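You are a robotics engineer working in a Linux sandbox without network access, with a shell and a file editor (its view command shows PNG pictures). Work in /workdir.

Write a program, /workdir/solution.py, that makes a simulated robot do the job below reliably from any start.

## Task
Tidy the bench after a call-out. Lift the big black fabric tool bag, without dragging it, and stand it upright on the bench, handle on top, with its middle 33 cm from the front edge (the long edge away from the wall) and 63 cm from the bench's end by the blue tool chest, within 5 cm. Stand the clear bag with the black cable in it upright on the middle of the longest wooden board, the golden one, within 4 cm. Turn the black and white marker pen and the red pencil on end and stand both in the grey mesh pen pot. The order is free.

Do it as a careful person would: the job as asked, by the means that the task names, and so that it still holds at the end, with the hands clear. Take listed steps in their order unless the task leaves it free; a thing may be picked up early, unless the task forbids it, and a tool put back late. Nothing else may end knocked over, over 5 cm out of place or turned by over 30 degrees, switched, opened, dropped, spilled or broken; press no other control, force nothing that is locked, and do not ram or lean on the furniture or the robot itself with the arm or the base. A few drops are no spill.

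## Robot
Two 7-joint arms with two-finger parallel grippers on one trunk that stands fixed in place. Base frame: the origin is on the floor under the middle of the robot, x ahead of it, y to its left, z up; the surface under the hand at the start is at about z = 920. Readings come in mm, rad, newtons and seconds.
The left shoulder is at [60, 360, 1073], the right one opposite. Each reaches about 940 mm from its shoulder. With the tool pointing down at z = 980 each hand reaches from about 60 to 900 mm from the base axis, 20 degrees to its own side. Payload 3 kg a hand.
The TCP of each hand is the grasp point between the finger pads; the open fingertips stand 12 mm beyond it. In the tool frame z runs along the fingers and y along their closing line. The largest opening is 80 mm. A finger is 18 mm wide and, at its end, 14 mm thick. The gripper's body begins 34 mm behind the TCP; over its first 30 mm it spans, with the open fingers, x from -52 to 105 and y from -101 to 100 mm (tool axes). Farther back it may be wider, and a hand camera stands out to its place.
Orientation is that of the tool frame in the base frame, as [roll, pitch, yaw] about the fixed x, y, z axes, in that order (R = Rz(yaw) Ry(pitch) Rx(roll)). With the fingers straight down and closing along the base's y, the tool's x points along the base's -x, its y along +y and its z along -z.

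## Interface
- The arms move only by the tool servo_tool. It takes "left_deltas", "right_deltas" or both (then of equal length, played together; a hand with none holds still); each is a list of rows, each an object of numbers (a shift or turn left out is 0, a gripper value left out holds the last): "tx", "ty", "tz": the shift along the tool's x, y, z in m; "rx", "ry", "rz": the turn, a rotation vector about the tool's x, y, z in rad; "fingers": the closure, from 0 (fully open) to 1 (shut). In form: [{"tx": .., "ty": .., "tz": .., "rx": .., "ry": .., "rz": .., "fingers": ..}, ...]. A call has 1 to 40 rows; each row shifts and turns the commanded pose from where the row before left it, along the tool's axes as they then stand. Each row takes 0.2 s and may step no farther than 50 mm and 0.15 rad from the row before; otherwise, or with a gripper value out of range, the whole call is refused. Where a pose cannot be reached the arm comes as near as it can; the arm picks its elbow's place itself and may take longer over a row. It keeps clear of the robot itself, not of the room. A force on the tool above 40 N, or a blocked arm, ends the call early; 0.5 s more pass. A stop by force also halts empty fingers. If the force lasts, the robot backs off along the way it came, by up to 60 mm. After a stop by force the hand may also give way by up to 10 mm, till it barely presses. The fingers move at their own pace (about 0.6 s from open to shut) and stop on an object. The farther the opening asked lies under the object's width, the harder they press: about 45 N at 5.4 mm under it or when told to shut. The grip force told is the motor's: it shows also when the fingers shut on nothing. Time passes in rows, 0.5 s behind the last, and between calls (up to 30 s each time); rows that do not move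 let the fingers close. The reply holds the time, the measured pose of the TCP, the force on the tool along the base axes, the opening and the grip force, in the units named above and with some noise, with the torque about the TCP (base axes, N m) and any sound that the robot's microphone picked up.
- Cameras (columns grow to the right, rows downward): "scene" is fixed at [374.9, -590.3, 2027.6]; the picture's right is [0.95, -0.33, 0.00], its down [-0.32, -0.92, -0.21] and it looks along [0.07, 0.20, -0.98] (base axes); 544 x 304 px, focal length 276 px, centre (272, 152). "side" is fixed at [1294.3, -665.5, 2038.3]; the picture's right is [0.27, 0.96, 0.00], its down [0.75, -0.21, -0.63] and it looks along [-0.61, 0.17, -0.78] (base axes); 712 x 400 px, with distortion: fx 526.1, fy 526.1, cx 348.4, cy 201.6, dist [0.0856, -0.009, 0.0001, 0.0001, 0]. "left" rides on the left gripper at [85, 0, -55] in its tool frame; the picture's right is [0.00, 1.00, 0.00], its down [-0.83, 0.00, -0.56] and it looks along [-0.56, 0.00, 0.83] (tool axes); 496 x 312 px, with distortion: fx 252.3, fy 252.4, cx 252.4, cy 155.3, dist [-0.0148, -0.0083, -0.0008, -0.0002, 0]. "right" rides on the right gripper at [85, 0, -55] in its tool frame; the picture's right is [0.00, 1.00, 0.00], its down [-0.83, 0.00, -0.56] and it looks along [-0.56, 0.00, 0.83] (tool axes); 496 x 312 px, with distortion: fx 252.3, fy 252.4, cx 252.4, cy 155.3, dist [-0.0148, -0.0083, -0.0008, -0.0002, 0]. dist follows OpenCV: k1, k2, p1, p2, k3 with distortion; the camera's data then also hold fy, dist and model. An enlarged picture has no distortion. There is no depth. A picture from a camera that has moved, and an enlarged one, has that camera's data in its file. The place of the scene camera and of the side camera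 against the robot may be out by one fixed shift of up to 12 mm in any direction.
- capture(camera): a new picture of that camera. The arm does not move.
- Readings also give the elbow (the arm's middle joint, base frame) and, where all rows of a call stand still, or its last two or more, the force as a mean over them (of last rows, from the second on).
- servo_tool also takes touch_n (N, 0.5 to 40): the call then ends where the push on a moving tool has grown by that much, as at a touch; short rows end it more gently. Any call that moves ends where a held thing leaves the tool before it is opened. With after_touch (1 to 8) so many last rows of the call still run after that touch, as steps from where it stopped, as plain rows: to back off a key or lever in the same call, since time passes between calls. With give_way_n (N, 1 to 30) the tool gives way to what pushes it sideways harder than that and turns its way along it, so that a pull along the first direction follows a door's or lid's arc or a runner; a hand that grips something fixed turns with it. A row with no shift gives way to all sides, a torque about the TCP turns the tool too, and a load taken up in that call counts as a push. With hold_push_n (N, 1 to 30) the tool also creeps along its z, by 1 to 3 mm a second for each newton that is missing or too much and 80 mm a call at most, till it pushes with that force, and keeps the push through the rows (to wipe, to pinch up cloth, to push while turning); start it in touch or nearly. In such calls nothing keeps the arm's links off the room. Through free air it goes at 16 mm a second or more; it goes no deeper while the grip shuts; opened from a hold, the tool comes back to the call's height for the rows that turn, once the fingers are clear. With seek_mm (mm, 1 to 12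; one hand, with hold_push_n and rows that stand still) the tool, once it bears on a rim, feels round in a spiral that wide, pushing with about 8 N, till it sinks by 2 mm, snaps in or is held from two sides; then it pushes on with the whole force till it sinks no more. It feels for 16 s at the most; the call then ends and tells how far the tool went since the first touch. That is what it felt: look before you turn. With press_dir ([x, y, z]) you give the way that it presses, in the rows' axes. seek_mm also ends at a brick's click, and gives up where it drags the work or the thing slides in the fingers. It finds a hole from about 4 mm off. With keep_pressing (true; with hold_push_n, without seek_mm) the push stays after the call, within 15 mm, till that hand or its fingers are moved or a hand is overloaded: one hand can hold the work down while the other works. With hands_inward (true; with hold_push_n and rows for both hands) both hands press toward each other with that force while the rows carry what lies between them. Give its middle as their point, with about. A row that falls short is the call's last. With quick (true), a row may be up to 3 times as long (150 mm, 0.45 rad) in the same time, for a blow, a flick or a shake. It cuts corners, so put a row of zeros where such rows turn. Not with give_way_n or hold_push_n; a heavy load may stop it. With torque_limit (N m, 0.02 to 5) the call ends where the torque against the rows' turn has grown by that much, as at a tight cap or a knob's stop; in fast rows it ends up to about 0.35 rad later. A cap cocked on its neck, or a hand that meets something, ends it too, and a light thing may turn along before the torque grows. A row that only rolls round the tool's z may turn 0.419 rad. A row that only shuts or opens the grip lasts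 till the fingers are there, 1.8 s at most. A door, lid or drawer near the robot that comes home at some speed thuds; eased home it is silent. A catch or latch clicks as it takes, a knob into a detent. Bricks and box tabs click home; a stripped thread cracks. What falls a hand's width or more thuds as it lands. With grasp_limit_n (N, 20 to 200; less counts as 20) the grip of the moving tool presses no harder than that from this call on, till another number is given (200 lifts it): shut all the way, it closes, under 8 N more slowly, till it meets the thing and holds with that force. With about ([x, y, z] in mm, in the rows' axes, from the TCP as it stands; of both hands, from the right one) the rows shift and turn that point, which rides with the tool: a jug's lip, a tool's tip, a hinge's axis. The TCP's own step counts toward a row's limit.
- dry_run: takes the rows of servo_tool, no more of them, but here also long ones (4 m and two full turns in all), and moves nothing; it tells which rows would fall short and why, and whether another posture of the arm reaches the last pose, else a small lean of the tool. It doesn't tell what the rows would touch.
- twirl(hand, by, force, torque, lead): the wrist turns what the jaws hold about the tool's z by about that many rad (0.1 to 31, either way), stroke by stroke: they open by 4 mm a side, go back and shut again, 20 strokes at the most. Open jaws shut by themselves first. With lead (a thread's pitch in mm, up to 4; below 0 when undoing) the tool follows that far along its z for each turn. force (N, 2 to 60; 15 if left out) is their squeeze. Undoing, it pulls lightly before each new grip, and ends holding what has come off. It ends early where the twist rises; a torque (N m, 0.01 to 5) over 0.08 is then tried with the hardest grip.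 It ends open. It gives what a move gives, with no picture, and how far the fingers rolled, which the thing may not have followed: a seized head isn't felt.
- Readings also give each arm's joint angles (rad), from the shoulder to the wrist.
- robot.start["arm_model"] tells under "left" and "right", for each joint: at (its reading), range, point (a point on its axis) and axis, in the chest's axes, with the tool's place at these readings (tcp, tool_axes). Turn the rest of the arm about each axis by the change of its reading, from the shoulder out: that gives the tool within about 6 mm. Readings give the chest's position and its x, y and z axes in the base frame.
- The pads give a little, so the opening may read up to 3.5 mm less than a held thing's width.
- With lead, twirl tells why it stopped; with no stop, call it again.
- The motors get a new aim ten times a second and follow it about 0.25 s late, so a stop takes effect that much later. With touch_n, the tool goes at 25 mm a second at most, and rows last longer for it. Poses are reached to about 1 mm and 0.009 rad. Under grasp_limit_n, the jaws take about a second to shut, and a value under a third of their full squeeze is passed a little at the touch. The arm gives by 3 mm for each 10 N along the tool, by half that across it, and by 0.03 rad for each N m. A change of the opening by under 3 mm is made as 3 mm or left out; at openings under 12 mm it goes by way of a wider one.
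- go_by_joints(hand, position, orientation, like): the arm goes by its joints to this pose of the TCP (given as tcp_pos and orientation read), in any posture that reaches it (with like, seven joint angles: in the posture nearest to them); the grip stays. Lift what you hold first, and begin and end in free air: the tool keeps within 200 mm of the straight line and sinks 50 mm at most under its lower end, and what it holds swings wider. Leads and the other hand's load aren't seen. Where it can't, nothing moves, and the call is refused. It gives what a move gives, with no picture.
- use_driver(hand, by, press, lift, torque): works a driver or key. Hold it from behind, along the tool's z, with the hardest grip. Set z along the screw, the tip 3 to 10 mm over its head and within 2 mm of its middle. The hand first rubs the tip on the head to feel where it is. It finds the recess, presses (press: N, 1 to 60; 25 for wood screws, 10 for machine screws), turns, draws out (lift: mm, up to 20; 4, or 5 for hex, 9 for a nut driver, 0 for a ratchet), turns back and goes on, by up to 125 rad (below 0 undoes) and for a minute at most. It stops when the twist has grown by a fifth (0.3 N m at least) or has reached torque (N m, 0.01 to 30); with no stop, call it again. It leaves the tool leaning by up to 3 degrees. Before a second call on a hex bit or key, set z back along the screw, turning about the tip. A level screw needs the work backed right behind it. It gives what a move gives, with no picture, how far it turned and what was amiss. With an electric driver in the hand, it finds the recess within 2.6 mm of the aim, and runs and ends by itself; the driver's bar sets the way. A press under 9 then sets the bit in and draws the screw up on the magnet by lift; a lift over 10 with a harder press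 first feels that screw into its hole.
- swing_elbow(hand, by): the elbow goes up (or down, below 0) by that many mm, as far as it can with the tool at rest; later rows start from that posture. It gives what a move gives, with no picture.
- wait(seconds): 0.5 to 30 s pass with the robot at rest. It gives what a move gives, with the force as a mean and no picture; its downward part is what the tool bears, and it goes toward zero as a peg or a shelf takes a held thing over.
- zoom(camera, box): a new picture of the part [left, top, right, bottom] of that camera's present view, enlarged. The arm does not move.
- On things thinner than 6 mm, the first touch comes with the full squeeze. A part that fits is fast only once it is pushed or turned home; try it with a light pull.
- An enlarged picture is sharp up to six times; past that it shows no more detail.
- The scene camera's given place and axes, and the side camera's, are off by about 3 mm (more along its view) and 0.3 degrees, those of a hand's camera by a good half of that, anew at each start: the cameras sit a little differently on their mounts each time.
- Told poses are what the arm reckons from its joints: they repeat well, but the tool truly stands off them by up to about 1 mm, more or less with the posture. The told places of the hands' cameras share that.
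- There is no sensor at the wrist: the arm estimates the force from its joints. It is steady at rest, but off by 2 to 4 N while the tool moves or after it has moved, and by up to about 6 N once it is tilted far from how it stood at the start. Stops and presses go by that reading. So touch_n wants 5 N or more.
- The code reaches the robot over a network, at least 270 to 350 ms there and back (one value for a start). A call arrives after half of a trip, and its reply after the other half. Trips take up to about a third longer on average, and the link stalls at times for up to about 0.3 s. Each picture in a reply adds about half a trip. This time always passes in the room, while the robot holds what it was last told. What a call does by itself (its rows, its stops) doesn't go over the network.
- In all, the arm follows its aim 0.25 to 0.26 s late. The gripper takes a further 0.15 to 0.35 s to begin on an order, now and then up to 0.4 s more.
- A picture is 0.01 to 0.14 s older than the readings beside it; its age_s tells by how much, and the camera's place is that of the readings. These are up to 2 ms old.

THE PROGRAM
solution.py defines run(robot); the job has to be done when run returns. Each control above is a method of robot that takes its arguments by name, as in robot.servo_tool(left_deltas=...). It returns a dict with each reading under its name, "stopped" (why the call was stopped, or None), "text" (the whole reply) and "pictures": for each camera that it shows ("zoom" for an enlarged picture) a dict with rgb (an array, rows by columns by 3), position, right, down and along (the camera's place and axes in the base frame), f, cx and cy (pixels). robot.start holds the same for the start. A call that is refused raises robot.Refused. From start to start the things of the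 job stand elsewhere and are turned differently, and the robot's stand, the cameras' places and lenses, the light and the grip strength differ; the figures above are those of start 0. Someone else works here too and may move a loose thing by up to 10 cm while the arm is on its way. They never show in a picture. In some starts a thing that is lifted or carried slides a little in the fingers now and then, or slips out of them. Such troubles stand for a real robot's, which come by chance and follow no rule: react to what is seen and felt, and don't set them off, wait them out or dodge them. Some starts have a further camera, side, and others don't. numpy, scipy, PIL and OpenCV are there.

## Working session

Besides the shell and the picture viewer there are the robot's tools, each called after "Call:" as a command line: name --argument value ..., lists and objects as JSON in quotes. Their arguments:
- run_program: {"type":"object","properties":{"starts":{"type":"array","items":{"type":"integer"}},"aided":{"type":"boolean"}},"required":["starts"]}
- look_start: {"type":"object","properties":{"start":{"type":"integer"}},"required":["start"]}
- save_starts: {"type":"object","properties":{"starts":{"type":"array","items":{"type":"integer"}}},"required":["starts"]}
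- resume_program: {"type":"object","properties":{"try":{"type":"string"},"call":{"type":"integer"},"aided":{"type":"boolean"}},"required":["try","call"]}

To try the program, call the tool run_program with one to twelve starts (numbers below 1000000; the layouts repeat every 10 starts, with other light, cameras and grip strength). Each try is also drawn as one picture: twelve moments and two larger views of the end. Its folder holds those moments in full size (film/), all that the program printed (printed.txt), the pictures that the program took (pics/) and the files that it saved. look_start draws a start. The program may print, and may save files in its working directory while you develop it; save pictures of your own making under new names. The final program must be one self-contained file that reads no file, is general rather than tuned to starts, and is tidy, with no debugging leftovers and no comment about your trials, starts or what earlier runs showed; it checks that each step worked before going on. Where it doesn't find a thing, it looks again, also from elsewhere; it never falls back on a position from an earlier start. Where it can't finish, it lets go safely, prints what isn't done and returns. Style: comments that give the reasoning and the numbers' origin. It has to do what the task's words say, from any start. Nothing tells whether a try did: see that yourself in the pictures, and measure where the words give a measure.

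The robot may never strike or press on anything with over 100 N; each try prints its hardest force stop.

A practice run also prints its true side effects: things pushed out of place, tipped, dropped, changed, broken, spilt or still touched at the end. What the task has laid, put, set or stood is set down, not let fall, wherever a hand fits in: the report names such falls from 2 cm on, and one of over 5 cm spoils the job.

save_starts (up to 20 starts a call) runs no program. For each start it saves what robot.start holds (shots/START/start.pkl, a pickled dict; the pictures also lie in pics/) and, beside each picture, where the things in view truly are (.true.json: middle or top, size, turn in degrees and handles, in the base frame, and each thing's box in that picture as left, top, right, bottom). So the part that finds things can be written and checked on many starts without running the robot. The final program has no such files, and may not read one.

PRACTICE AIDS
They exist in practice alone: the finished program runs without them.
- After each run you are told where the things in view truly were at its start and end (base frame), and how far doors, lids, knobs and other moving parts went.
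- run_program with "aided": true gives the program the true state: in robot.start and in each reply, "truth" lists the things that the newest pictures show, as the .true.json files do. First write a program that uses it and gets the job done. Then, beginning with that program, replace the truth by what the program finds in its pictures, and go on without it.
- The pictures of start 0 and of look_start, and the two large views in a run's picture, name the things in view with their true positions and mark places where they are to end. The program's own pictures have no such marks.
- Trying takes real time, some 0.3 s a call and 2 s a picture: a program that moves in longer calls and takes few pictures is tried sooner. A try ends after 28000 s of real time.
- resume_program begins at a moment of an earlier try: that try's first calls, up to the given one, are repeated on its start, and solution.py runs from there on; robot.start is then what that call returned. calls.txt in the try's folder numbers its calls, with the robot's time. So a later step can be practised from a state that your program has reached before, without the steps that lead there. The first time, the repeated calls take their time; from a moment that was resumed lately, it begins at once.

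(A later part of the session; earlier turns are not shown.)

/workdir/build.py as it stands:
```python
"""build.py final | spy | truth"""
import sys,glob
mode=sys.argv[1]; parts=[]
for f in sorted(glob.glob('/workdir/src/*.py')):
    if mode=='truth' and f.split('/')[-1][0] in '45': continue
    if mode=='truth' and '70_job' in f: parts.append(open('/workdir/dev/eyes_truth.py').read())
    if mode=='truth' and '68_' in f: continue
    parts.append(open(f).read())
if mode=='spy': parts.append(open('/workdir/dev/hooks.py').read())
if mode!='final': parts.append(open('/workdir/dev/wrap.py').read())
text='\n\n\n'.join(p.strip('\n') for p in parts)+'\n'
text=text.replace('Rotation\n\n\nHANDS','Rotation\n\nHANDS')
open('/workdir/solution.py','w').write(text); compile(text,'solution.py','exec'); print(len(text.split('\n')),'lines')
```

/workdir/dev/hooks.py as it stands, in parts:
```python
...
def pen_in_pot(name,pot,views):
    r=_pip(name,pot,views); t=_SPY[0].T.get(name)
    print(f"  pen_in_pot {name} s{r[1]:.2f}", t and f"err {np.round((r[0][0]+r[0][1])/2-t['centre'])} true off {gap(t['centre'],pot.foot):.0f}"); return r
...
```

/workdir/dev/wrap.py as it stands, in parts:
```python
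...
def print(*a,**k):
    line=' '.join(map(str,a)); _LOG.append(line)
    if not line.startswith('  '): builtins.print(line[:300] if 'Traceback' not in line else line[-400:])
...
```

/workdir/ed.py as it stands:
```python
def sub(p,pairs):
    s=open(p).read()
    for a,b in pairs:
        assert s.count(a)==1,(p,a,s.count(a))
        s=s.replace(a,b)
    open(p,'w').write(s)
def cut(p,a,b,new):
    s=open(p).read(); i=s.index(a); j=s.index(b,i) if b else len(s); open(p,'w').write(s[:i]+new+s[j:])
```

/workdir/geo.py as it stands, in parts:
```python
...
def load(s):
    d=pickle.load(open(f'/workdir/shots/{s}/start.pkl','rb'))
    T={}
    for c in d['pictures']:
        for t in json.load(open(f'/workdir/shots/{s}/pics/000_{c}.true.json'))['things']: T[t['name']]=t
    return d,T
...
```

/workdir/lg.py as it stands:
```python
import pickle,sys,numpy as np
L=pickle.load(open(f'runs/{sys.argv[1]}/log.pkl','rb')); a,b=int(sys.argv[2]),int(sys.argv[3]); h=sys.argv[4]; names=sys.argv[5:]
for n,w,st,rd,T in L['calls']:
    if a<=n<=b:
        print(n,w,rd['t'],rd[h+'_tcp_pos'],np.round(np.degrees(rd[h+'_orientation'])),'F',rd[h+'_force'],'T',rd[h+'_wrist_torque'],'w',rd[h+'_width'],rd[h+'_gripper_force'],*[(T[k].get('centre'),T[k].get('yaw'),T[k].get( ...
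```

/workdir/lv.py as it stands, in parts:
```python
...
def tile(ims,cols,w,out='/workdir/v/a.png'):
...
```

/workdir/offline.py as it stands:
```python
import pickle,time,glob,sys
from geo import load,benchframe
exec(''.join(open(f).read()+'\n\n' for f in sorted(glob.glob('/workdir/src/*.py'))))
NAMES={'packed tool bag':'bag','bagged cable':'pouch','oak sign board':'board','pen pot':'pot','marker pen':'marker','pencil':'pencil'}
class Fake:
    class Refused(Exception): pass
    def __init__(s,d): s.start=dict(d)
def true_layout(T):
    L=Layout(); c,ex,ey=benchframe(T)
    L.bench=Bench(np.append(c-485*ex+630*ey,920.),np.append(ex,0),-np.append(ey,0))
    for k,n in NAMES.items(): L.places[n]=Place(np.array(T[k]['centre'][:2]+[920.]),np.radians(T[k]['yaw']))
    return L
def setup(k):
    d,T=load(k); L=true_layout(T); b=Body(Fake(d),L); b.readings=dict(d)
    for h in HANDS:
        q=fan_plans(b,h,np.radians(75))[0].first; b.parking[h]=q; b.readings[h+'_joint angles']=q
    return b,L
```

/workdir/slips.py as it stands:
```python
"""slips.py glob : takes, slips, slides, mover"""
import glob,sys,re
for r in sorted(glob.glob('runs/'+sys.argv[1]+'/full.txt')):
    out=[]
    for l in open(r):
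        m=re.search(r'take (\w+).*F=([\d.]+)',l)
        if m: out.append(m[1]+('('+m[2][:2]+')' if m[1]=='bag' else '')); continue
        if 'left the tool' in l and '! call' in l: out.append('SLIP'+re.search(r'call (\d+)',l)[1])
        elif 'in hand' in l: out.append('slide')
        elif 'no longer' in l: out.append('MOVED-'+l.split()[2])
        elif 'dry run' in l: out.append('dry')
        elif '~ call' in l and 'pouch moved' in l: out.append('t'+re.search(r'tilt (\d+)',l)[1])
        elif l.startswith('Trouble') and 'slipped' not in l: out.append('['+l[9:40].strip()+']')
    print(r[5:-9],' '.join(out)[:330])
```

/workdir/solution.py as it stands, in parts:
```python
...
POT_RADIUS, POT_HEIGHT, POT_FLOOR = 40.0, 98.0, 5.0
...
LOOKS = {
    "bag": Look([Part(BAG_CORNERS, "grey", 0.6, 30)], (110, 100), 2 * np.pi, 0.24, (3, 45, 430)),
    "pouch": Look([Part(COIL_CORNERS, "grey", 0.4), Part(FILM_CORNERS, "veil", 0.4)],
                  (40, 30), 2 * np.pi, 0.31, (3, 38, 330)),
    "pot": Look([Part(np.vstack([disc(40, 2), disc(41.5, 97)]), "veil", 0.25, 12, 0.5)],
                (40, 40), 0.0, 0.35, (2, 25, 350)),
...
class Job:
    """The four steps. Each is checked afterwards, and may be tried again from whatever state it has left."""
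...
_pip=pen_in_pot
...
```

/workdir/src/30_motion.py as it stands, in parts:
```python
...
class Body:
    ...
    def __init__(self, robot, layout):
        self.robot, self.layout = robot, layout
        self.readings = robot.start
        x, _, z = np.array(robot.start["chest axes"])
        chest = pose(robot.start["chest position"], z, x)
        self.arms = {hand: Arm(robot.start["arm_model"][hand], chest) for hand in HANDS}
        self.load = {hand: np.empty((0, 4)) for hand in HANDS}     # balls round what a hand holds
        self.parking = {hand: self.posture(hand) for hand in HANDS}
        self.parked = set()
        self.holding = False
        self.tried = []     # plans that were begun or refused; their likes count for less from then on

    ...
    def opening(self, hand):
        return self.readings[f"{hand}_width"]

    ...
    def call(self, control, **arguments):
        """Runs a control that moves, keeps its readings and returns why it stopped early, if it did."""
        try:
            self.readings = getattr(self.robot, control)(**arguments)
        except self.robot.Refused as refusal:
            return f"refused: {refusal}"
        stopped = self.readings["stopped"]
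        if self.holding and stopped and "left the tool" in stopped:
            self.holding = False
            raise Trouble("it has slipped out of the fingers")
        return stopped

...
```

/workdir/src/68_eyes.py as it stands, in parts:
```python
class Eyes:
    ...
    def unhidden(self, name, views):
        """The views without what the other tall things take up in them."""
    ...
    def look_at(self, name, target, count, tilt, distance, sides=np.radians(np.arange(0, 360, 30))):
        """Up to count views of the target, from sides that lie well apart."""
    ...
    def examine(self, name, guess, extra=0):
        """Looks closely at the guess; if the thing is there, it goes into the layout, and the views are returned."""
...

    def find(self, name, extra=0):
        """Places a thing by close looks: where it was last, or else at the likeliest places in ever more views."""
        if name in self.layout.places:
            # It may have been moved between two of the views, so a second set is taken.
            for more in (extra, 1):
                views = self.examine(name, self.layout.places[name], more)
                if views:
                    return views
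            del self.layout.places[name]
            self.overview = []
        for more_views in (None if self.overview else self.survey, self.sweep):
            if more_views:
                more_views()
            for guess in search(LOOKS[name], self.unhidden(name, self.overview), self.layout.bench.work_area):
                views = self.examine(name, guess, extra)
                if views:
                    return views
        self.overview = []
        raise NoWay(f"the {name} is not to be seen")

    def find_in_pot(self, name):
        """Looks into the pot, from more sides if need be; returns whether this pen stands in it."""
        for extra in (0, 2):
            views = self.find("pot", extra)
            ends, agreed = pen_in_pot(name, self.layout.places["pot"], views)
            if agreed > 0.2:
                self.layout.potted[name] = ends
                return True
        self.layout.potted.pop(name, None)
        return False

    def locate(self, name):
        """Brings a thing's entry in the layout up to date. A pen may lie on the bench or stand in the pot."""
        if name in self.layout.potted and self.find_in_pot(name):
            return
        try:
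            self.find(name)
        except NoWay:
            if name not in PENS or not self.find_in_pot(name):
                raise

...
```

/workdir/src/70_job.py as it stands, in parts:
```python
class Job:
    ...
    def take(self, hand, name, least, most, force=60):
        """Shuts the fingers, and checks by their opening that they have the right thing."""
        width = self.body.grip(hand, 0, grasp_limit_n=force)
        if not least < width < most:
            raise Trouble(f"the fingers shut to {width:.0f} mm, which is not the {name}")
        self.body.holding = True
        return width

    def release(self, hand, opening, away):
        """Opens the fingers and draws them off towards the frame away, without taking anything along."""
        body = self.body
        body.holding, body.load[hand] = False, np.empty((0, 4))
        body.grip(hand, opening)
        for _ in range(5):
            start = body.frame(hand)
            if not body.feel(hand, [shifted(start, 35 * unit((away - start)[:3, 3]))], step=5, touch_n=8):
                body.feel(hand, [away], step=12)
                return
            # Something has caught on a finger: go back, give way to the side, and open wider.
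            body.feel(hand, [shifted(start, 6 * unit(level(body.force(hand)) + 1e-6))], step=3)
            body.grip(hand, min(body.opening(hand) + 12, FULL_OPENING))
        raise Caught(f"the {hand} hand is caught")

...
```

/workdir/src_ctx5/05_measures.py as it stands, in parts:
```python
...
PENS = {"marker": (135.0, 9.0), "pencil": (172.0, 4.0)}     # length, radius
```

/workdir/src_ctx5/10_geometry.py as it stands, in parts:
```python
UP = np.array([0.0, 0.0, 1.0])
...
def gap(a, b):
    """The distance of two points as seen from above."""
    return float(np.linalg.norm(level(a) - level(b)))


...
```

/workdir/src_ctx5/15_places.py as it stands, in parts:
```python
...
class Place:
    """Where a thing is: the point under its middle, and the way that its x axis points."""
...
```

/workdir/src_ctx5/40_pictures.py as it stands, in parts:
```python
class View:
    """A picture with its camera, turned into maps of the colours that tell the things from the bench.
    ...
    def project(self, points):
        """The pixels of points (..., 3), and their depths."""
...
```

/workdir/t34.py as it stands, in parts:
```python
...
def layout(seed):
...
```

```bash
cd /workdir; python - <<'E'
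from ed import *
sub('src/30_motion.py',[
('        self.holding = False\n        self.tried','        self.holding = None     # the hand that holds something\n        self.tried'),
('self.tried = []     # plans','self.tried = []         # plans'),
('''        if self.holding and stopped and "left the tool" in stopped:
            self.holding = False
''','''        if self.holding and ("left the tool" in (stopped or "") or self.opening(self.holding) < 2):
            self.holding = None
'''),])
sub('src/70_job.py',[('self.body.holding = True','self.body.holding = hand'),('body.holding, body.load[hand] = False,','body.holding, body.load[hand] = None,')])
E
cat > t36.py <<'E'
"""pen_in_pot scores, positives and negatives, from logs"""
from offline import *
import pickle,itertools
out=[]
for r in sorted(glob.glob('runs/'+sys.argv[1]+'/log.pkl')):
    P=pickle.load(open(r,'rb'))['pics']
    groups=[]; last=None
    for p in P:
        if p['tag']=='examine pot':
            if last is None or p['call']-last>6 or len(groups[-1])>=2: groups.append([])
            groups[-1].append(p); last=p['call']
        else: last=None
    for g in groups:
        if len(g)<2: continue
        T=g[-1]['truth']; pot=Place(np.array(T['pot']['centre'][:2]+[920.]))
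        views=[View(dict(p['meta'],rgb=cv2.imdecode(p['png'],1)),p['readings'][p['camera']+'_width']) for p in g]
        ins={n:T[n]['centre'][2]>960 and gap(T[n]['centre'],pot.foot)<40 for n in PENS}
        for n in PENS: out.append((n,bool(ins[n]),bool(ins['marker' if n=='pencil' else 'pencil']),round(pen_in_pot(n,pot,views)[1],2),r[5:-8],g[0]['call']))
pickle.dump(out,open('v/t36_'+sys.argv[2]+'.pkl','wb'))
for n,i,o in itertools.product(PENS,(False,True),(False,True)): print(n,'in' if i else 'out','other in' if o else 'alone',sorted(x[3] for x in out if x[:3]==(n,i,o)))
E
export OMP_NUM_THREADS=1 OPENBLAS_NUM_THREADS=1; (python t36.py '017*' a > v/t36a.txt 2>&1 &); python t36.py '019*' b; sleep 20; cat v/t36a.txt
```

```text
marker out alone [0.07, 0.07, 0.08, 0.08, 0.08, 0.08, 0.08, 0.09, 0.09, 0.09, 0.1, 0.1, 0.12]
marker out other in []
marker in alone [0.21, 0.25, 0.27, 0.31, 0.39, 0.39, 0.4, 0.4, 0.41, 0.44, 0.45, 0.46, 0.57, 0.59, 0.6]
marker in other in [0.15, 0.15, 0.15, 0.2, 0.21, 0.21, 0.22, 0.24, 0.24, 0.25, 0.26, 0.26, 0.27, 0.28, 0.28, 0.28, 0.3, 0.33, 0.34, 0.34, 0.34, 0.38, 0.38, 0.39, 0.39, 0.39, 0.45, 0.47, 0.48, 0.53, 0.54, 0.58, 0.58]
pencil out alone [0.01, 0.01, 0.02, 0.02, 0.02, 0.02, 0.02, 0.02, 0.03, 0.03, 0.04, 0.11, 0.19]
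pencil out other in [0.02, 0.02, 0.02, 0.02, 0.03, 0.06, 0.06, 0.06, 0.06, 0.07, 0.07, 0.07, 0.1, 0.11, 0.15]
pencil in alone []
pencil in other in [0.31, 0.33, 0.39, 0.43, 0.44, 0.44, 0.45, 0.46, 0.47, 0.47, 0.49, 0.51, 0.53, 0.53, 0.54, 0.61, 0.69, 0.71, 0.72, 0.72, 0.72, 0.72, 0.72, 0.73, 0.74, 0.74, 0.77, 0.78, 0.78, 0.78, 0.79, 0.82, 0.82]
```

```bash
cd /workdir; cat > t37.py <<'E'
from offline import *
from lv import tile
import pickle
O=pickle.load(open('v/t36_a.pkl','rb'))+pickle.load(open('v/t36_b.pkl','rb'))
low=sorted([o for o in O if o[0]=='marker' and o[1]],key=lambda o:o[3])
ims=[]
for o in low[:8]+low[-2:]:
    P=pickle.load(open(f'runs/{o[4]}/log.pkl','rb'))['pics']
    g=[p for p in P if p['tag']=='examine pot' and p['call']>=o[5]][:2]
    for p in g:
        rgb=cv2.imdecode(p['png'],1); v=View(dict(p['meta'],rgb=rgb),80); c=v.project(np.array(p['truth']['pot']['centre'])+20*UP)[0].astype(int)
        im=cv2.getRectSubPix(rgb,(130,130),(int(c[0]),int(c[1]))); ims.append((cv2.resize(im[...,::-1],None,fx=2,fy=2,interpolation=cv2.INTER_CUBIC),f'{o[4][4:]} {o[3]}'))
tile(ims,8,160)
E
python t37.py
```

```text
(no output)
```

View /workdir/v/a.png

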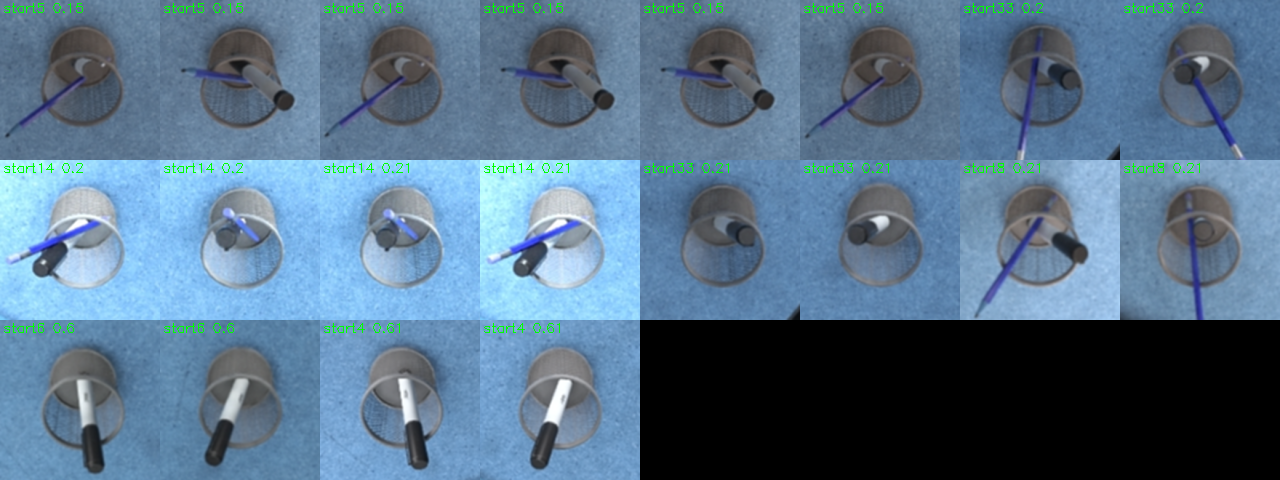

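```bash
cd /workdir; python - <<'E'
from ed import *
cut('src/68_eyes.py','    def find_in_pot','    def locate','''    def find_in_pot(self, name):
        """Returns whether this pen stands in the pot, and if so, notes how."""
        views = self.find("pot")
        pot, enough = self.layout.places["pot"], 0.6 * LOOKS[name].enough
        ends, agreed = pen_in_pot(name, pot, views)
        if agreed < enough:
            # It may point right at the camera, so it is looked for from lower down, too.
            views = self.look_at("pot", pot.foot + POT_HEIGHT * UP, 3, 45, 350)
            ends, agreed = pen_in_pot(name, pot, self.unhidden("pot", views))
        self.layout.potted.pop(name, None)
        if agreed >= enough:
            self.layout.potted[name] = ends
        return agreed >= enough

''')
sub('src/68_eyes.py',[('def find(self, name, extra=0):','def find(self, name):'),
('''            for more in (extra, 1):
                views = self.examine(name, self.layout.places[name], more)''','''            for extra in (0, 1):
                views = self.examine(name, self.layout.places[name], extra)'''),
('self.examine(name, guess, extra)','self.examine(name, guess)')])
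E
cat > dev/low_look.py <<'E'
_lo=Job.look_over
def _l2(self,*names):
    _lo(self,*names)
    if 'pot' in self.layout.places and ({'pot','marker','pencil'}&set(names)) and not self.unsure:
        pot=self.layout.places['pot']; spy=self.body.robot; spy.tag='low'
        v=self.eyes.unhidden('pot',self.eyes.look_at("pot", pot.foot + POT_HEIGHT * UP, 3, 45, 350))
        print('  LOW',len(v),*[f"{n} {'in' if spy.T[n]['centre'][2]>960 else 'out'} {_pip(n,pot,v)[1]:.2f}" for n in PENS])
Job.look_over=_l2
E
python build.py spy; cat dev/low_look.py >> solution.py
```

```text
1877 lines
```

Call:
run_program --starts '[5,33,14,8,27,40,41,42,46,49]' --aided true

```text
start 5: the program ran to its end; ended at 649 s after 296 calls; force stops 0; side effects: none; picture: runs/021_start5/film.png
truly, at the start (base frame, mm): packed tool bag middle [541.0, 50.0, 1042.0], turned -90.0 degrees; bench wing top top [770.0, 230.0, 920.0], turned -90.0 degrees; bagged cable middle [631.0, -308.0, 1020.0], turned 2.0 degrees; oak sign board middle [840.0, -80.0, 929.0], turned -90.0 degrees; marker pen middle [358.0, -84.0, 929.0], turned 67.0 degrees; pen pot middle [526.0, -169.0, 969.0], turned 142.0 degrees; pencil middle [371.0, 242.0, 924.0], turned 179.0 degrees; bench brush middle [735.0, 490.0, 959.0], turned -88.0 degrees; sponge middle [625.0, 465.0, 936.0]
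truly, at the end (base frame, mm): packed tool bag middle [594.0, 213.0, 1042.0], turned -90.0 degrees; bench wing top top [770.0, 230.0, 920.0], turned -90.0 degrees; bagged cable middle [840.0, -82.0, 1038.0], turned 1.0 degrees; oak sign board middle [840.0, -80.0, 929.0], turned -90.0 degrees; marker pen middle [535.0, -183.0, 989.0], turned 104.0 degrees; pen pot middle [526.0, -169.0, 969.0], turned 142.0 degrees; pencil middle [530.0, -153.0, 996.0], turned 60.0 degrees
truly, parts that move: letter c key slides from 0 (shut) to 2 (open) mm: -0 at the start, -0 to -0 on the way, -0 at the end; spray bottle trigger turns from 0 (shut) to 20 (open) degrees: -0 at the start, -0 to -0 on the way, -0 at the end
All is done.
END bag off 27 tilt 0 | pouch off 2 tilt 0 [938.0, 1138.0] | marker off 17 tilt 69 z [923.0, 1056.0] | pencil off 16 tilt 56 z [923.0, 1069.0] | calls 296 pics 77 t 648.9 real 688

start 33: the program ran to its end; ended at 729 s after 345 calls; force stops 0; side effects: none; picture: runs/021_start33/film.png
truly, at the start (base frame, mm): packed tool bag middle [633.0, 507.0, 1042.0], turned 179.0 degrees; bench wing top top [820.0, 680.0, 920.0], turned -90.0 degrees; bagged cable middle [700.0, 294.0, 1020.0], turned 179.0 degrees; oak sign board middle [890.0, 370.0, 929.0], turned -90.0 degrees; marker pen middle [379.0, 126.0, 929.0], turned -143.0 degrees; pen pot middle [503.0, 193.0, 969.0], turned -90.0 degrees; pencil middle [365.0, 440.0, 924.0], turned 67.0 degrees
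truly, at the end (base frame, mm): packed tool bag middle [648.0, 664.0, 1042.0], turned 180.0 degrees; bench wing top top [820.0, 680.0, 920.0], turned -90.0 degrees; bagged cable middle [891.0, 372.0, 1038.0], turned 180.0 degrees; oak sign board middle [890.0, 370.0, 929.0], turned -90.0 degrees; marker pen middle [492.0, 192.0, 989.0], turned 140.0 degrees; pen pot middle [505.0, 185.0, 969.0], turned -90.0 degrees; pencil middle [516.0, 172.0, 996.0], turned -71.0 degrees
truly, parts that move: spray bottle trigger turns from 0 (shut) to 20 (open) degrees: -0 at the start, -0 to -0 on the way, -0 at the end
All is done.
END bag off 23 tilt 0 | pouch off 2 tilt 0 [938.0, 1138.0] | marker off 15 tilt 67 z [923.0, 1055.0] | pencil off 17 tilt 89 z [923.0, 1069.0] | calls 345 pics 95 t 729.2 real 715

start 14: the program ran to its end; ended at 671 s after 322 calls; force stops 0; side effects: none; picture: runs/021_start14/film.png
truly, at the start (base frame, mm): packed tool bag middle [626.0, 311.0, 1042.0], turned -86.0 degrees; bench wing top top [820.0, 480.0, 920.0], turned -90.0 degrees; bagged cable middle [549.0, -110.0, 1020.0], turned -3.0 degrees; oak sign board middle [806.0, 55.0, 929.0], turned -6.0 degrees; marker pen middle [386.0, -67.0, 929.0], turned -78.0 degrees; pen pot middle [456.0, 67.0, 969.0], turned -107.0 degrees; pencil middle [390.0, 238.0, 924.0], turned -124.0 degrees
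truly, at the end (base frame, mm): packed tool bag middle [640.0, 463.0, 1042.0], turned -91.0 degrees; bench wing top top [820.0, 480.0, 920.0], turned -90.0 degrees; bagged cable middle [802.0, 54.0, 1038.0], turned -2.0 degrees; oak sign board middle [806.0, 55.0, 929.0], turned -6.0 degrees; marker pen middle [470.0, 71.0, 989.0], turned 5.0 degrees; pen pot middle [456.0, 67.0, 969.0], turned -107.0 degrees; pencil middle [474.0, 57.0, 997.0], turned -170.0 degrees
truly, parts that move: spray bottle trigger turns from 0 (shut) to 20 (open) degrees: -0 at the start, -0 to -0 on the way, -0 at the end
Trouble: it has slipped out of the fingers
Trouble: it has slipped out of the fingers
All is done.
END bag off 30 tilt 0 | pouch off 4 tilt 0 [938.0, 1138.0] | marker off 15 tilt 67 z [923.0, 1055.0] | pencil off 21 tilt 69 z [922.0, 1072.0] | calls 322 pics 84 t 670.8 real 731

start 8: the program ran to its end; ended at 730 s after 332 calls; force stops 0; side effects: none; picture: runs/021_start8/film.png
truly, at the start (base frame, mm): packed tool bag middle [647.0, 162.0, 1042.0], turned -94.0 degrees; bench wing top top [820.0, 280.0, 920.0], turned -90.0 degrees; bagged cable middle [595.0, -314.0, 1020.0], turned -129.0 degrees; oak sign board middle [890.0, -30.0, 929.0], turned -90.0 degrees; marker pen middle [406.0, -163.0, 929.0], turned 166.0 degrees; pen pot middle [583.0, -57.0, 969.0], turned 43.0 degrees; pencil middle [390.0, 307.0, 924.0], turned -129.0 degrees
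truly, at the end (base frame, mm): packed tool bag middle [645.0, 266.0, 1042.0], turned -90.0 degrees; bench wing top top [820.0, 280.0, 920.0], turned -90.0 degrees; bagged cable middle [889.0, -33.0, 1038.0], turned -149.0 degrees; oak sign board middle [890.0, -30.0, 929.0], turned -90.0 degrees; marker pen middle [586.0, -73.0, 990.0], turned -61.0 degrees; pen pot middle [583.0, -57.0, 969.0], turned 43.0 degrees; pencil middle [579.0, -40.0, 997.0], turned 128.0 degrees
truly, parts that move: spray bottle trigger turns from 0 (shut) to 20 (open) degrees: -0 at the start, -0 to -0 on the way, -0 at the end
Trouble: the pencil is no longer where it was seen
All is done.
END bag off 24 tilt 0 | pouch off 3 tilt 0 [938.0, 1138.0] | marker off 16 tilt 68 z [923.0, 1056.0] | pencil off 17 tilt 60 z [923.0, 1071.0] | calls 332 pics 82 t 729.4 real 730

start 27: the program ran to its end; ended at 615 s after 296 calls; force stops 0; side effects: none; picture: runs/021_start27/film.png
truly, at the start (base frame, mm): packed tool bag middle [513.0, -290.0, 1042.0], turned -86.0 degrees; bench wing top top [670.0, -70.0, 920.0], turned -90.0 degrees; bagged cable middle [570.0, -584.0, 1020.0], turned -161.0 degrees; oak sign board middle [740.0, -380.0, 929.0], turned -90.0 degrees; marker pen middle [234.0, -655.0, 929.0], turned 7.0 degrees; pen pot middle [224.0, -559.0, 969.0], turned 155.0 degrees; pencil middle [308.0, -414.0, 924.0], turned -121.0 degrees
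truly, at the end (base frame, mm): packed tool bag middle [493.0, -84.0, 1042.0], turned -90.0 degrees; bench wing top top [670.0, -70.0, 920.0], turned -90.0 degrees; bagged cable middle [741.0, -381.0, 1038.0], turned -160.0 degrees; oak sign board middle [740.0, -380.0, 929.0], turned -90.0 degrees; marker pen middle [221.0, -544.0, 990.0], turned 102.0 degrees; pen pot middle [224.0, -559.0, 969.0], turned 155.0 degrees; pencil middle [232.0, -541.0, 997.0], turned 103.0 degrees
truly, parts that move: spray bottle trigger turns from 0 (shut) to 20 (open) degrees: -0 at the start, -0 to -0 on the way, -0 at the end
Trouble: it has slipped out of the fingers
All is done.
END bag off 26 tilt 0 | pouch off 1 tilt 0 [938.0, 1138.0] | marker off 15 tilt 69 z [923.0, 1057.0] | pencil off 20 tilt 67 z [923.0, 1072.0] | calls 296 pics 82 t 615.0 real 684

start 40: the program ran to its end; ended at 586 s after 296 calls; force stops 0; side effects: none; picture: runs/021_start40/film.png
truly, at the start (base frame, mm): packed tool bag middle [466.0, -315.0, 1042.0], turned -93.0 degrees; bench wing top top [670.0, -170.0, 920.0], turned -90.0 degrees; bagged cable middle [534.0, -598.0, 1020.0], turned -64.0 degrees; oak sign board middle [740.0, -480.0, 929.0], turned -90.0 degrees; marker pen middle [249.0, -724.0, 929.0], turned 84.0 degrees; pen pot middle [493.0, -765.0, 969.0], turned -50.0 degrees; pencil middle [267.0, -497.0, 924.0], turned -64.0 degrees; bench brush middle [635.0, 90.0, 959.0], turned -88.0 degrees; sponge middle [525.0, 65.0, 936.0]; rubber stamp middle [500.0, 175.0, 959.0], turned -78.0 degrees
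truly, at the end (base frame, mm): packed tool bag middle [493.0, -185.0, 1042.0], turned -90.0 degrees; bench wing top top [670.0, -170.0, 920.0], turned -90.0 degrees; bagged cable middle [743.0, -477.0, 1038.0], turned -64.0 degrees; oak sign board middle [740.0, -480.0, 929.0], turned -90.0 degrees; marker pen middle [496.0, -780.0, 989.0], turned 104.0 degrees; pen pot middle [493.0, -765.0, 969.0], turned -49.0 degrees; pencil middle [507.0, -776.0, 996.0], turned -65.0 degrees
truly, parts that move: letter c key slides from 0 (shut) to 2 (open) mm: -0 at the start, -0 to -0 on the way, -0 at the end
Trouble: the pencil is no longer where it was seen
All is done.
END bag off 27 tilt 0 | pouch off 4 tilt 0 [938.0, 1138.0] | marker off 15 tilt 69 z [922.0, 1056.0] | pencil off 18 tilt 57 z [923.0, 1069.0] | calls 296 pics 81 t 586.1 real 644

start 41: the program ran to its end; ended at 545 s after 260 calls; force stops 0; side effects: none; picture: runs/021_start41/film.png
truly, at the start (base frame, mm): packed tool bag middle [497.0, 347.0, 1042.0], turned -93.0 degrees; bench wing top top [720.0, 480.0, 920.0], turned -90.0 degrees; bagged cable middle [621.0, 71.0, 1020.0], turned -178.0 degrees; oak sign board middle [790.0, 170.0, 929.0], turned -90.0 degrees; marker pen middle [405.0, -65.0, 929.0], turned -10.0 degrees; pen pot middle [443.0, 98.0, 969.0], turned -4.0 degrees; pencil middle [301.0, 418.0, 924.0], turned 72.0 degrees; spare collet middle [710.0, -80.0, 929.0], turned -90.0 degrees; straight router bit middle [790.0, -75.0, 955.0], turned -90.0 degrees; v groove router bit middle [820.0, -75.0, 953.0], turned -90.0 degrees; cutter block middle [820.0, -75.0, 934.0], turned 0.0 degrees; ball nose router bit middle [850.0, -75.0, 952.0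], turned -90.0 degrees; sponge middle [575.0, 715.0, 936.0]; bench brush middle [685.0, 740.0, 959.0], turned -88.0 degrees
truly, at the end (base frame, mm): packed tool bag middle [543.0, 464.0, 1042.0], turned -89.0 degrees; bench wing top top [720.0, 480.0, 920.0], turned -90.0 degrees; bagged cable middle [790.0, 171.0, 1038.0], turned -178.0 degrees; oak sign board middle [790.0, 170.0, 929.0], turned -90.0 degrees; marker pen middle [448.0, 102.0, 986.0], turned 15.0 degrees; pen pot middle [443.0, 98.0, 969.0], turned -4.0 degrees; pencil middle [460.0, 92.0, 995.0], turned -167.0 degrees
truly, parts that move: spray bottle trigger turns from 0 (shut) to 20 (open) degrees: -0 at the start, -0 to -0 on the way, -0 at the end
All is done.
END bag off 27 tilt 0 | pouch off 1 tilt 0 [938.0, 1138.0] | marker off 6 tilt 59 z [922.0, 1049.0] | pencil off 18 tilt 73 z [922.0, 1069.0] | calls 260 pics 73 t 544.7 real 610

start 42: the program ran to its end; ended at 607 s after 299 calls; force stops 0; side effects: none; picture: runs/021_start42/film.png
truly, at the start (base frame, mm): packed tool bag middle [489.0, 489.0, 1042.0], turned -45.0 degrees; bench wing top top [523.0, 778.0, 920.0], turned -45.0 degrees; bagged cable middle [615.0, 311.0, 1020.0], turned -82.0 degrees; oak sign board middle [792.0, 608.0, 929.0], turned -45.0 degrees; marker pen middle [526.0, 173.0, 929.0], turned -61.0 degrees; pen pot middle [694.0, 157.0, 969.0], turned 106.0 degrees; pencil middle [394.0, 294.0, 924.0], turned -82.0 degrees
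truly, at the end (base frame, mm): packed tool bag middle [409.0, 646.0, 1042.0], turned -45.0 degrees; bench wing top top [523.0, 778.0, 920.0], turned -45.0 degrees; bagged cable middle [791.0, 613.0, 1038.0], turned 6.0 degrees; oak sign board middle [792.0, 608.0, 929.0], turned -45.0 degrees; marker pen middle [708.0, 164.0, 990.0], turned -154.0 degrees; pen pot middle [694.0, 157.0, 969.0], turned 106.0 degrees; pencil middle [706.0, 176.0, 998.0], turned 18.0 degrees
truly, parts that move: spray bottle trigger turns from 0 (shut) to 20 (open) degrees: -0 at the start, -0 to -0 on the way, -0 at the end
Trouble: the pouch is sliding out of the fingers
All is done.
END bag off 23 tilt 0 | pouch off 5 tilt 0 [938.0, 1138.0] | marker off 16 tilt 69 z [923.0, 1056.0] | pencil off 22 tilt 76 z [923.0, 1073.0] | calls 299 pics 80 t 606.9 real 676

start 46: the program ran to its end; ended at 2351 s after 1090 calls; force stops 0; side effects: cable bag tipped; picture: runs/021_start46/film.png
truly, at the start (base frame, mm): packed tool bag middle [502.0, 155.0, 1042.0], turned -94.0 degrees; bench wing top top [720.0, 380.0, 920.0], turned -90.0 degrees; bagged cable middle [597.0, -109.0, 1020.0], turned -104.0 degrees; oak sign board middle [834.0, 100.0, 929.0], turned -85.0 degrees; marker pen middle [283.0, -219.0, 929.0], turned -22.0 degrees; pen pot middle [358.0, -103.0, 969.0], turned 146.0 degrees; pencil middle [307.0, 189.0, 924.0], turned 70.0 degrees; maple plaque middle [790.0, 380.0, 929.0], turned -90.0 degrees; bench brush middle [685.0, 640.0, 959.0], turned -88.0 degrees; sponge middle [575.0, 615.0, 936.0]
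truly, at the end (base frame, mm): packed tool bag middle [545.0, 368.0, 1042.0], turned -89.0 degrees; bench wing top top [720.0, 380.0, 920.0], turned -90.0 degrees; bagged cable middle [824.0, 7.0, 980.0], turned -79.0 degrees; oak sign board middle [834.0, 100.0, 929.0], turned -85.0 degrees; marker pen middle [371.0, -111.0, 990.0], turned 141.0 degrees; pen pot middle [358.0, -103.0, 969.0], turned 146.0 degrees; pencil middle [363.0, -119.0, 995.0], turned 134.0 degrees
truly, parts that move: spray bottle trigger turns from 0 (shut) to 20 (open) degrees: -0 at the start, -0 to -0 on the way, -0 at the end; letter c key slides from 0 (shut) to 2 (open) mm: -0 at the start, -0 to -0 on the way, -0 at the end; laptop lid turns from 0 (shut) to 135 (open) degrees: 115.1 at the start, 115.1 to 115.1 on the way, 115.1 at the end; left arrow key slides from 0 (shut) to 2 (open) mm: -0 at the start, -0 to -0 on the way, -0 at the end; down arrow key slides from 0 (shut) to 2 (open) mm: -0 at the start, -0 to -0 on the way, -0 at the end; up arrow key slides from 0 (shut) to 2 (open) mm: -0 at the start, -0 to -0 on the way, -0 at the end; right arrow key slides from 0 (shut) to 2 (open) mm: -0 at the start, -0 to -0 on the way, -0 at the end
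Trouble: it has slipped out of the fingers
Trouble: it has slipped out of the fingers
Trouble: it has slipped out of the fingers
Trouble: the pouch is not to be seen
Trouble: it has slipped out of the fingers
Trouble: it has slipped out of the fingers
Trouble: it has slipped out of the fingers
Trouble: the pouch is not to be seen
Trouble: the pouch is not to be seen
Trouble: the pouch is not to be seen
Trouble: the pouch is not to be seen
Trouble: the pouch is not to be seen
Not done: pouch
END bag off 23 tilt 0 | pouch off 94 tilt 90 [938.0, 1022.0] | marker off 15 tilt 107 z [922.0, 1057.0] | pencil off 17 tilt 70 z [922.0, 1068.0] | calls 1090 pics 356 t 2351.0 real 1879

start 49: the program ran to its end; ended at 661 s after 324 calls; force stops 0; side effects: none; picture: runs/021_start49/film.png
truly, at the start (base frame, mm): packed tool bag middle [508.0, 128.0, 1042.0], turned 87.0 degrees; bench wing top top [720.0, 280.0, 920.0], turned -90.0 degrees; bagged cable middle [608.0, -282.0, 1020.0], turned 119.0 degrees; oak sign board middle [778.0, -40.0, 929.0], turned -101.0 degrees; marker pen middle [275.0, -254.0, 929.0], turned 134.0 degrees; pen pot middle [414.0, -148.0, 969.0], turned 116.0 degrees; pencil middle [276.0, -6.0, 924.0], turned -58.0 degrees; maple plaque middle [790.0, 280.0, 929.0], turned -90.0 degrees; bench brush middle [685.0, 540.0, 959.0], turned -88.0 degrees
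truly, at the end (base frame, mm): packed tool bag middle [551.0, 260.0, 1042.0], turned 90.0 degrees; bench wing top top [720.0, 280.0, 920.0], turned -90.0 degrees; bagged cable middle [775.0, -38.0, 1038.0], turned -161.0 degrees; oak sign board middle [778.0, -40.0, 929.0], turned -101.0 degrees; marker pen middle [429.0, -153.0, 989.0], turned 149.0 degrees; pen pot middle [414.0, -148.0, 969.0], turned 116.0 degrees; pencil middle [421.0, -165.0, 996.0], turned 148.0 degrees
truly, parts that move: letter c key slides from 0 (shut) to 2 (open) mm: -0 at the start, -0 to -0 on the way, -0 at the end; escape key slides from 0 (shut) to 2 (open) mm: -0 at the start, -0 to -0 on the way, -0 at the end; letter f key slides from 0 (shut) to 2 (open) mm: -0 at the start, -0 to -0 on the way, -0 at the end
Trouble: it has slipped out of the fingers
All is done.
END bag off 24 tilt 0 | pouch off 4 tilt 0 [938.0, 1138.0] | marker off 16 tilt 68 z [923.0, 1055.0] | pencil off 18 tilt 63 z [922.0, 1071.0] | calls 314 pics 81 t 660.8 real 699
```

```bash
cd /workdir; python slips.py '021_*'; grep -v "survey" runs/021_start46/full.txt | cut -c1-175 | sed -n 11,48p; grep -h "LOW" runs/021*/full.txt | awk '{k="marker "$4" pencil "$7; a[k]=a[k]" "$5"/"$8} END{for(k in a) print k,a[k]}'
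```

```text
021_start14 bag(22) SLIP73 bag(23) SLIP94 bag(22) pouch marker pencil
021_start27 bag(37) pouch marker pencil SLIP197 pencil
021_start33 bag(39) pouch marker pencil slide pencil
021_start40 bag(34) pouch marker MOVED-pencil pencil
021_start41 bag(33) pouch marker pencil
021_start42 bag(26) pouch slide [the pouch is sliding out of the] pouch marker pencil
021_start46 bag(31) pouch t0 SLIP121 pouch t0 SLIP147 pouch t41 SLIP176 t90 [the pouch is not to be seen] marker SLIP324 marker SLIP373 marker SLIP415 marker pencil [the pouch is not to be seen] [the pouch is not to be seen] [the pouch is not to be seen] [the pouch is not to be seen] [the pouch is not to be seen]
021_start49 bag(32) pouch dry dry marker pencil SLIP211 pencil slide slide
021_start5 bag(26) pouch marker pencil
021_start8 bag(39) pouch marker MOVED-pencil pencil
  c76 take bag's handle left w=10.6 F=31.2
  c107 examine bag guess[3,3,-1° s1.00] -> ok [1,-0,0° s0.36] n=3
  c112 begin pouch left  merit 0.80 t=264
  c113 glance pouch [-3,-1,-1° s0.46]
  c115 glance pouch [-1,-1,-2° s0.51]
  c117 take pouch left w=65.2 F=17.9
  ~ call 121 servo_tool: pouch moved [  6.  14. -10.] to [623.0, -38.0, 1020.0] yaw -93.0->-91.0 tilt 0 hand dist 105 t=281.0
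  ! call 121 servo_tool stopped: stopped in row 3 (left hand): the held thing left the tool; the commanded pose is now the measured one
Trouble: it has slipped out of the fingers
  c130 examine board guess[-0,-1,0° s0.64] -> ok [-2,0,0° s0.61] n=2
  c138 examine pouch guess[-5,-1,2° s1.00] -> ok [1,-2,-2° s0.45] n=3
  c141 begin pouch left  merit 0.84 t=320
  c142 glance pouch [-2,-2,-3° s0.45]
  c144 glance pouch [-2,-3,-9° s0.44]
  c146 take pouch left w=64.6 F=17.2
  ~ call 147 servo_tool: pouch moved [9. 5. 0.] to [630.0, -33.0, 1020.0] yaw -91.0->-91.0 tilt 0 hand dist 122 t=333.3
  ! call 147 servo_tool stopped: stopped in row 6 (left hand): the held thing left the tool; the commanded pose is now the measured one
Trouble: it has slipped out of the fingers
  c156 examine board guess[-2,0,0° s0.61] -> ok [-2,0,0° s0.58] n=2
  c165 examine pouch guess[-7,12,1° s1.00] -> ok [1,-3,1° s0.49] n=3
  c170 begin pouch left  merit 0.71 t=385
  c171 glance pouch [-3,-1,0° s0.45]
  c173 glance pouch [-2,-3,-5° s0.45]
  c175 take pouch left w=64.4 F=17.8
  ~ call 176 servo_tool: pouch moved [140.  33.  -5.] to [769.0, 0.0, 1015.0] yaw -91.0->-85.0 tilt 41 hand dist 137 t=399.3
  ! call 176 servo_tool stopped: stopped in row 14 (left hand): the held thing left the tool; the commanded pose is now the measured one
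  ~ call 177 servo_tool: pouch moved [ 55.   7. -35.] to [824.0, 7.0, 980.0] yaw -85.0->-79.0 tilt 90 hand dist 194 t=400.9
Trouble: it has slipped out of the fingers
  c185 examine board guess[-2,0,0° s0.58] -> ok [-2,-0,0° s0.45] n=2
  c193 examine pouch guess[-13,-109,-4° s1.00] -> NO [-2,-56,-161° s0.17] n=0
  c205 examine pouch guess[-13,-109,-4° s1.00] -> NO [-5,-52,-155° s0.17] n=0
  c228 examine pouch guess[-87,-607,178° s0.18] -> NO [-193,-592,-12° s0.10] n=0
  c235 examine pouch guess[-226,-570,-23° s0.18] -> NO [-268,-556,161° s0.13] n=0
  c245 examine pouch guess[5,-37,83° s0.18] -> NO [6,-62,17° s0.18] n=0
  c263 sweep
  c275 examine pouch guess[-818,28,32° s0.26] -> NO [-861,25,-177° s0.20] n=0
  c284 examine pouch guess[-655,-114,-176° s0.18] -> NO [-569,-157,92° s0.19] n=0
  c295 examine pouch guess[-4,-51,-167° s0.16] -> NO [6,-68,16° s0.20] n=0
marker in pencil out  0.59/0.02 0.58/0.13 0.58/0.04 0.48/0.02 0.34/0.04 0.48/0.04 0.47/0.04 0.56/0.03 0.32/0.03 0.40/0.03 0.26/0.05 0.30/0.02 0.48/0.02 0.51/0.02
marker out pencil out  0.05/0.03 0.07/0.12 0.06/0.01 0.06/0.02 0.05/0.03 0.06/0.02 0.04/0.02 0.06/0.01 0.05/0.01 0.07/0.01
marker in pencil in  0.28/0.37 0.35/0.53 0.56/0.65 0.39/0.53 0.39/0.56 0.34/0.67 0.43/0.60 0.42/0.60 0.47/0.63 0.16/0.27 0.29/0.58 0.32/0.59 0.15/0.38 0.13/0.40 0.20/0.69 0.29/0.71 0.42/0.71 0.50/0.46
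```

```bash
cd /workdir; for c in 121 147 176; do python lg.py 021_start46 $((c-1)) $((c+1)) left pouch | cut -c1-200; done; grep -h "slide\|in hand" runs/021_start42/full.txt | head; cat dev/x7.py; cat exp.py
```

```text
120 servo_tool 279.4 [615.5, -58.1, 1123.5] [180.  25.  87.] F [3.4, -1.3, -2.4] T [0.2, 0.38, -0.15] w 65.2 18.0 ([617.0, -52.0, 1030.0], -93.0, 1, [929.0, 1131.0]) 
121 servo_tool 281.0 [622.9, -35.9, 1124.6] [-180.   25.   91.] F [2.8, -1.0, -0.7] T [0.09, 0.35, -0.2] w 60.7 0.1 ([623.0, -38.0, 1020.0], -91.0, 0, [920.0, 1120.0]) STOP
122 servo_tool 282.5 [623.0, -35.9, 1124.6] [-180.   25.   91.] F [2.8, -1.2, -0.8] T [0.11, 0.36, -0.21] w 79.9 0.2 ([623.0, -38.0, 1020.0], -91.0, 0, [920.0, 1120.0]) 
146 servo_tool 331.3 [619.8, -42.6, 1114.3] [180.  25.  87.] F [2.8, -1.5, -0.6] T [0.16, 0.38, 0.0] w 64.6 17.2 ([621.0, -38.0, 1020.0], -91.0, 0, [920.0, 1121.0]) 
147 servo_tool 333.3 [643.6, -29.5, 1141.6] [-180.   25.   91.] F [3.0, -0.1, 0.1] T [0.0, 0.42, -0.09] w 55.4 0.1 ([630.0, -33.0, 1020.0], -91.0, 0, [920.0, 1120.0]) STOP
148 servo_tool 334.6 [643.5, -29.3, 1141.6] [-180.   25.   91.] F [2.8, -0.3, -0.7] T [-0.09, 0.37, -0.1] w 79.9 0.1 ([630.0, -33.0, 1020.0], -91.0, 0, [920.0, 1120.0]) 
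175 servo_tool 395.7 [627.6, -35.1, 1114.7] [-180.   35.   90.] F [2.5, -0.7, -1.1] T [0.05, 0.24, -0.05] w 64.4 17.8 ([629.0, -33.0, 1020.0], -91.0, 1, [920.0, 1121.0]) 
176 servo_tool 399.3 [714.9, -1.7, 1140.6] [-180.   35.   97.] F [2.3, -0.3, -0.4] T [-0.1, 0.25, -0.09] w 55.3 0.0 ([769.0, 0.0, 1015.0], -85.0, 41, [912.0, 1119.0]) STOP
177 servo_tool 400.9 [714.8, -1.8, 1140.7] [-180.   35.   97.] F [2.0, -0.7, -1.2] T [-0.06, 0.22, -0.09] w 79.9 0.1 ([824.0, 7.0, 980.0], -79.0, 90, [938.0, 1022.0]) 
  ~ call 115 pouch in hand [31.  1. 88.] -> [ 24.  -1. 101.] w 58.3
def experiment(robot):
    L=Layout(); body=Body(robot,L); h='right'; rng=np.random.default_rng(SEED); robot.capture(camera=h)
    home=np.array(robot.T['pouch']['centre'],float)
    for height,speed in TRIALS:
        t=robot.T['pouch']; place=Place(level(t['centre'])+BENCH_Z*UP,np.radians(t['yaw']))
        side=1 if heading(place.yaw)@body.frame(h)[:3,0]>0 else -1
        hold=place.frame@pouch_grasp(np.radians(25),side); hold=shifted(hold,rng.normal(0,2,3)*[1,1,0.3])
        body.feel(h,[shifted(hold,-45*hold[:3,2])]); body.feel(h,[hold],step=5); w=body.grip(h,0,grasp_limit_n=20)
        body.feel(h,[shifted(hold,height*UP)],step=5)
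        d=heading(bearing(home-place.foot+1e-3)+rng.normal(0,0.9))
        rows=body.rows(h,[shifted(body.frame(h),speed*d)],speed/5+.01,1)
        k=rng.integers(0,4); rows[k]['fingers']=1-(w+5)/80
        for j in range(k+1,5): rows[j]['fingers']=1-(w+5-3.5*(j-k-1))/80
        body.call('servo_tool',right_deltas=rows); t1=robot.T['pouch']['tilt']
        w2=body.grip(h,0,grasp_limit_n=20); t2=robot.T['pouch']['tilt']
        body.grip(h,80); body.feel(h,[shifted(body.frame(h),-45*body.frame(h)[:3,2])]); t3=robot.T['pouch']['tilt']
        builtins.print(f"h{height} v{speed} dir{np.degrees(wrap(bearing(d)-place.yaw)):.0f} w{w:.0f}>{w2:.0f} tilt {t1},{t2},{t3}",end='; ')
        if t3>5: break
"""exp.py file : builds solution.py from the truth build with Job.run replaced by the experiment in file"""
import sys,subprocess
subprocess.run(['python','build.py',sys.argv[2] if len(sys.argv)>2 else 'truth'])
s=open('solution.py').read()
s=s.replace("_run=run\n",open(sys.argv[1]).read()+"\n_run=experiment\n"); open('solution.py','w').write(s); compile(s,'s','exec')
```

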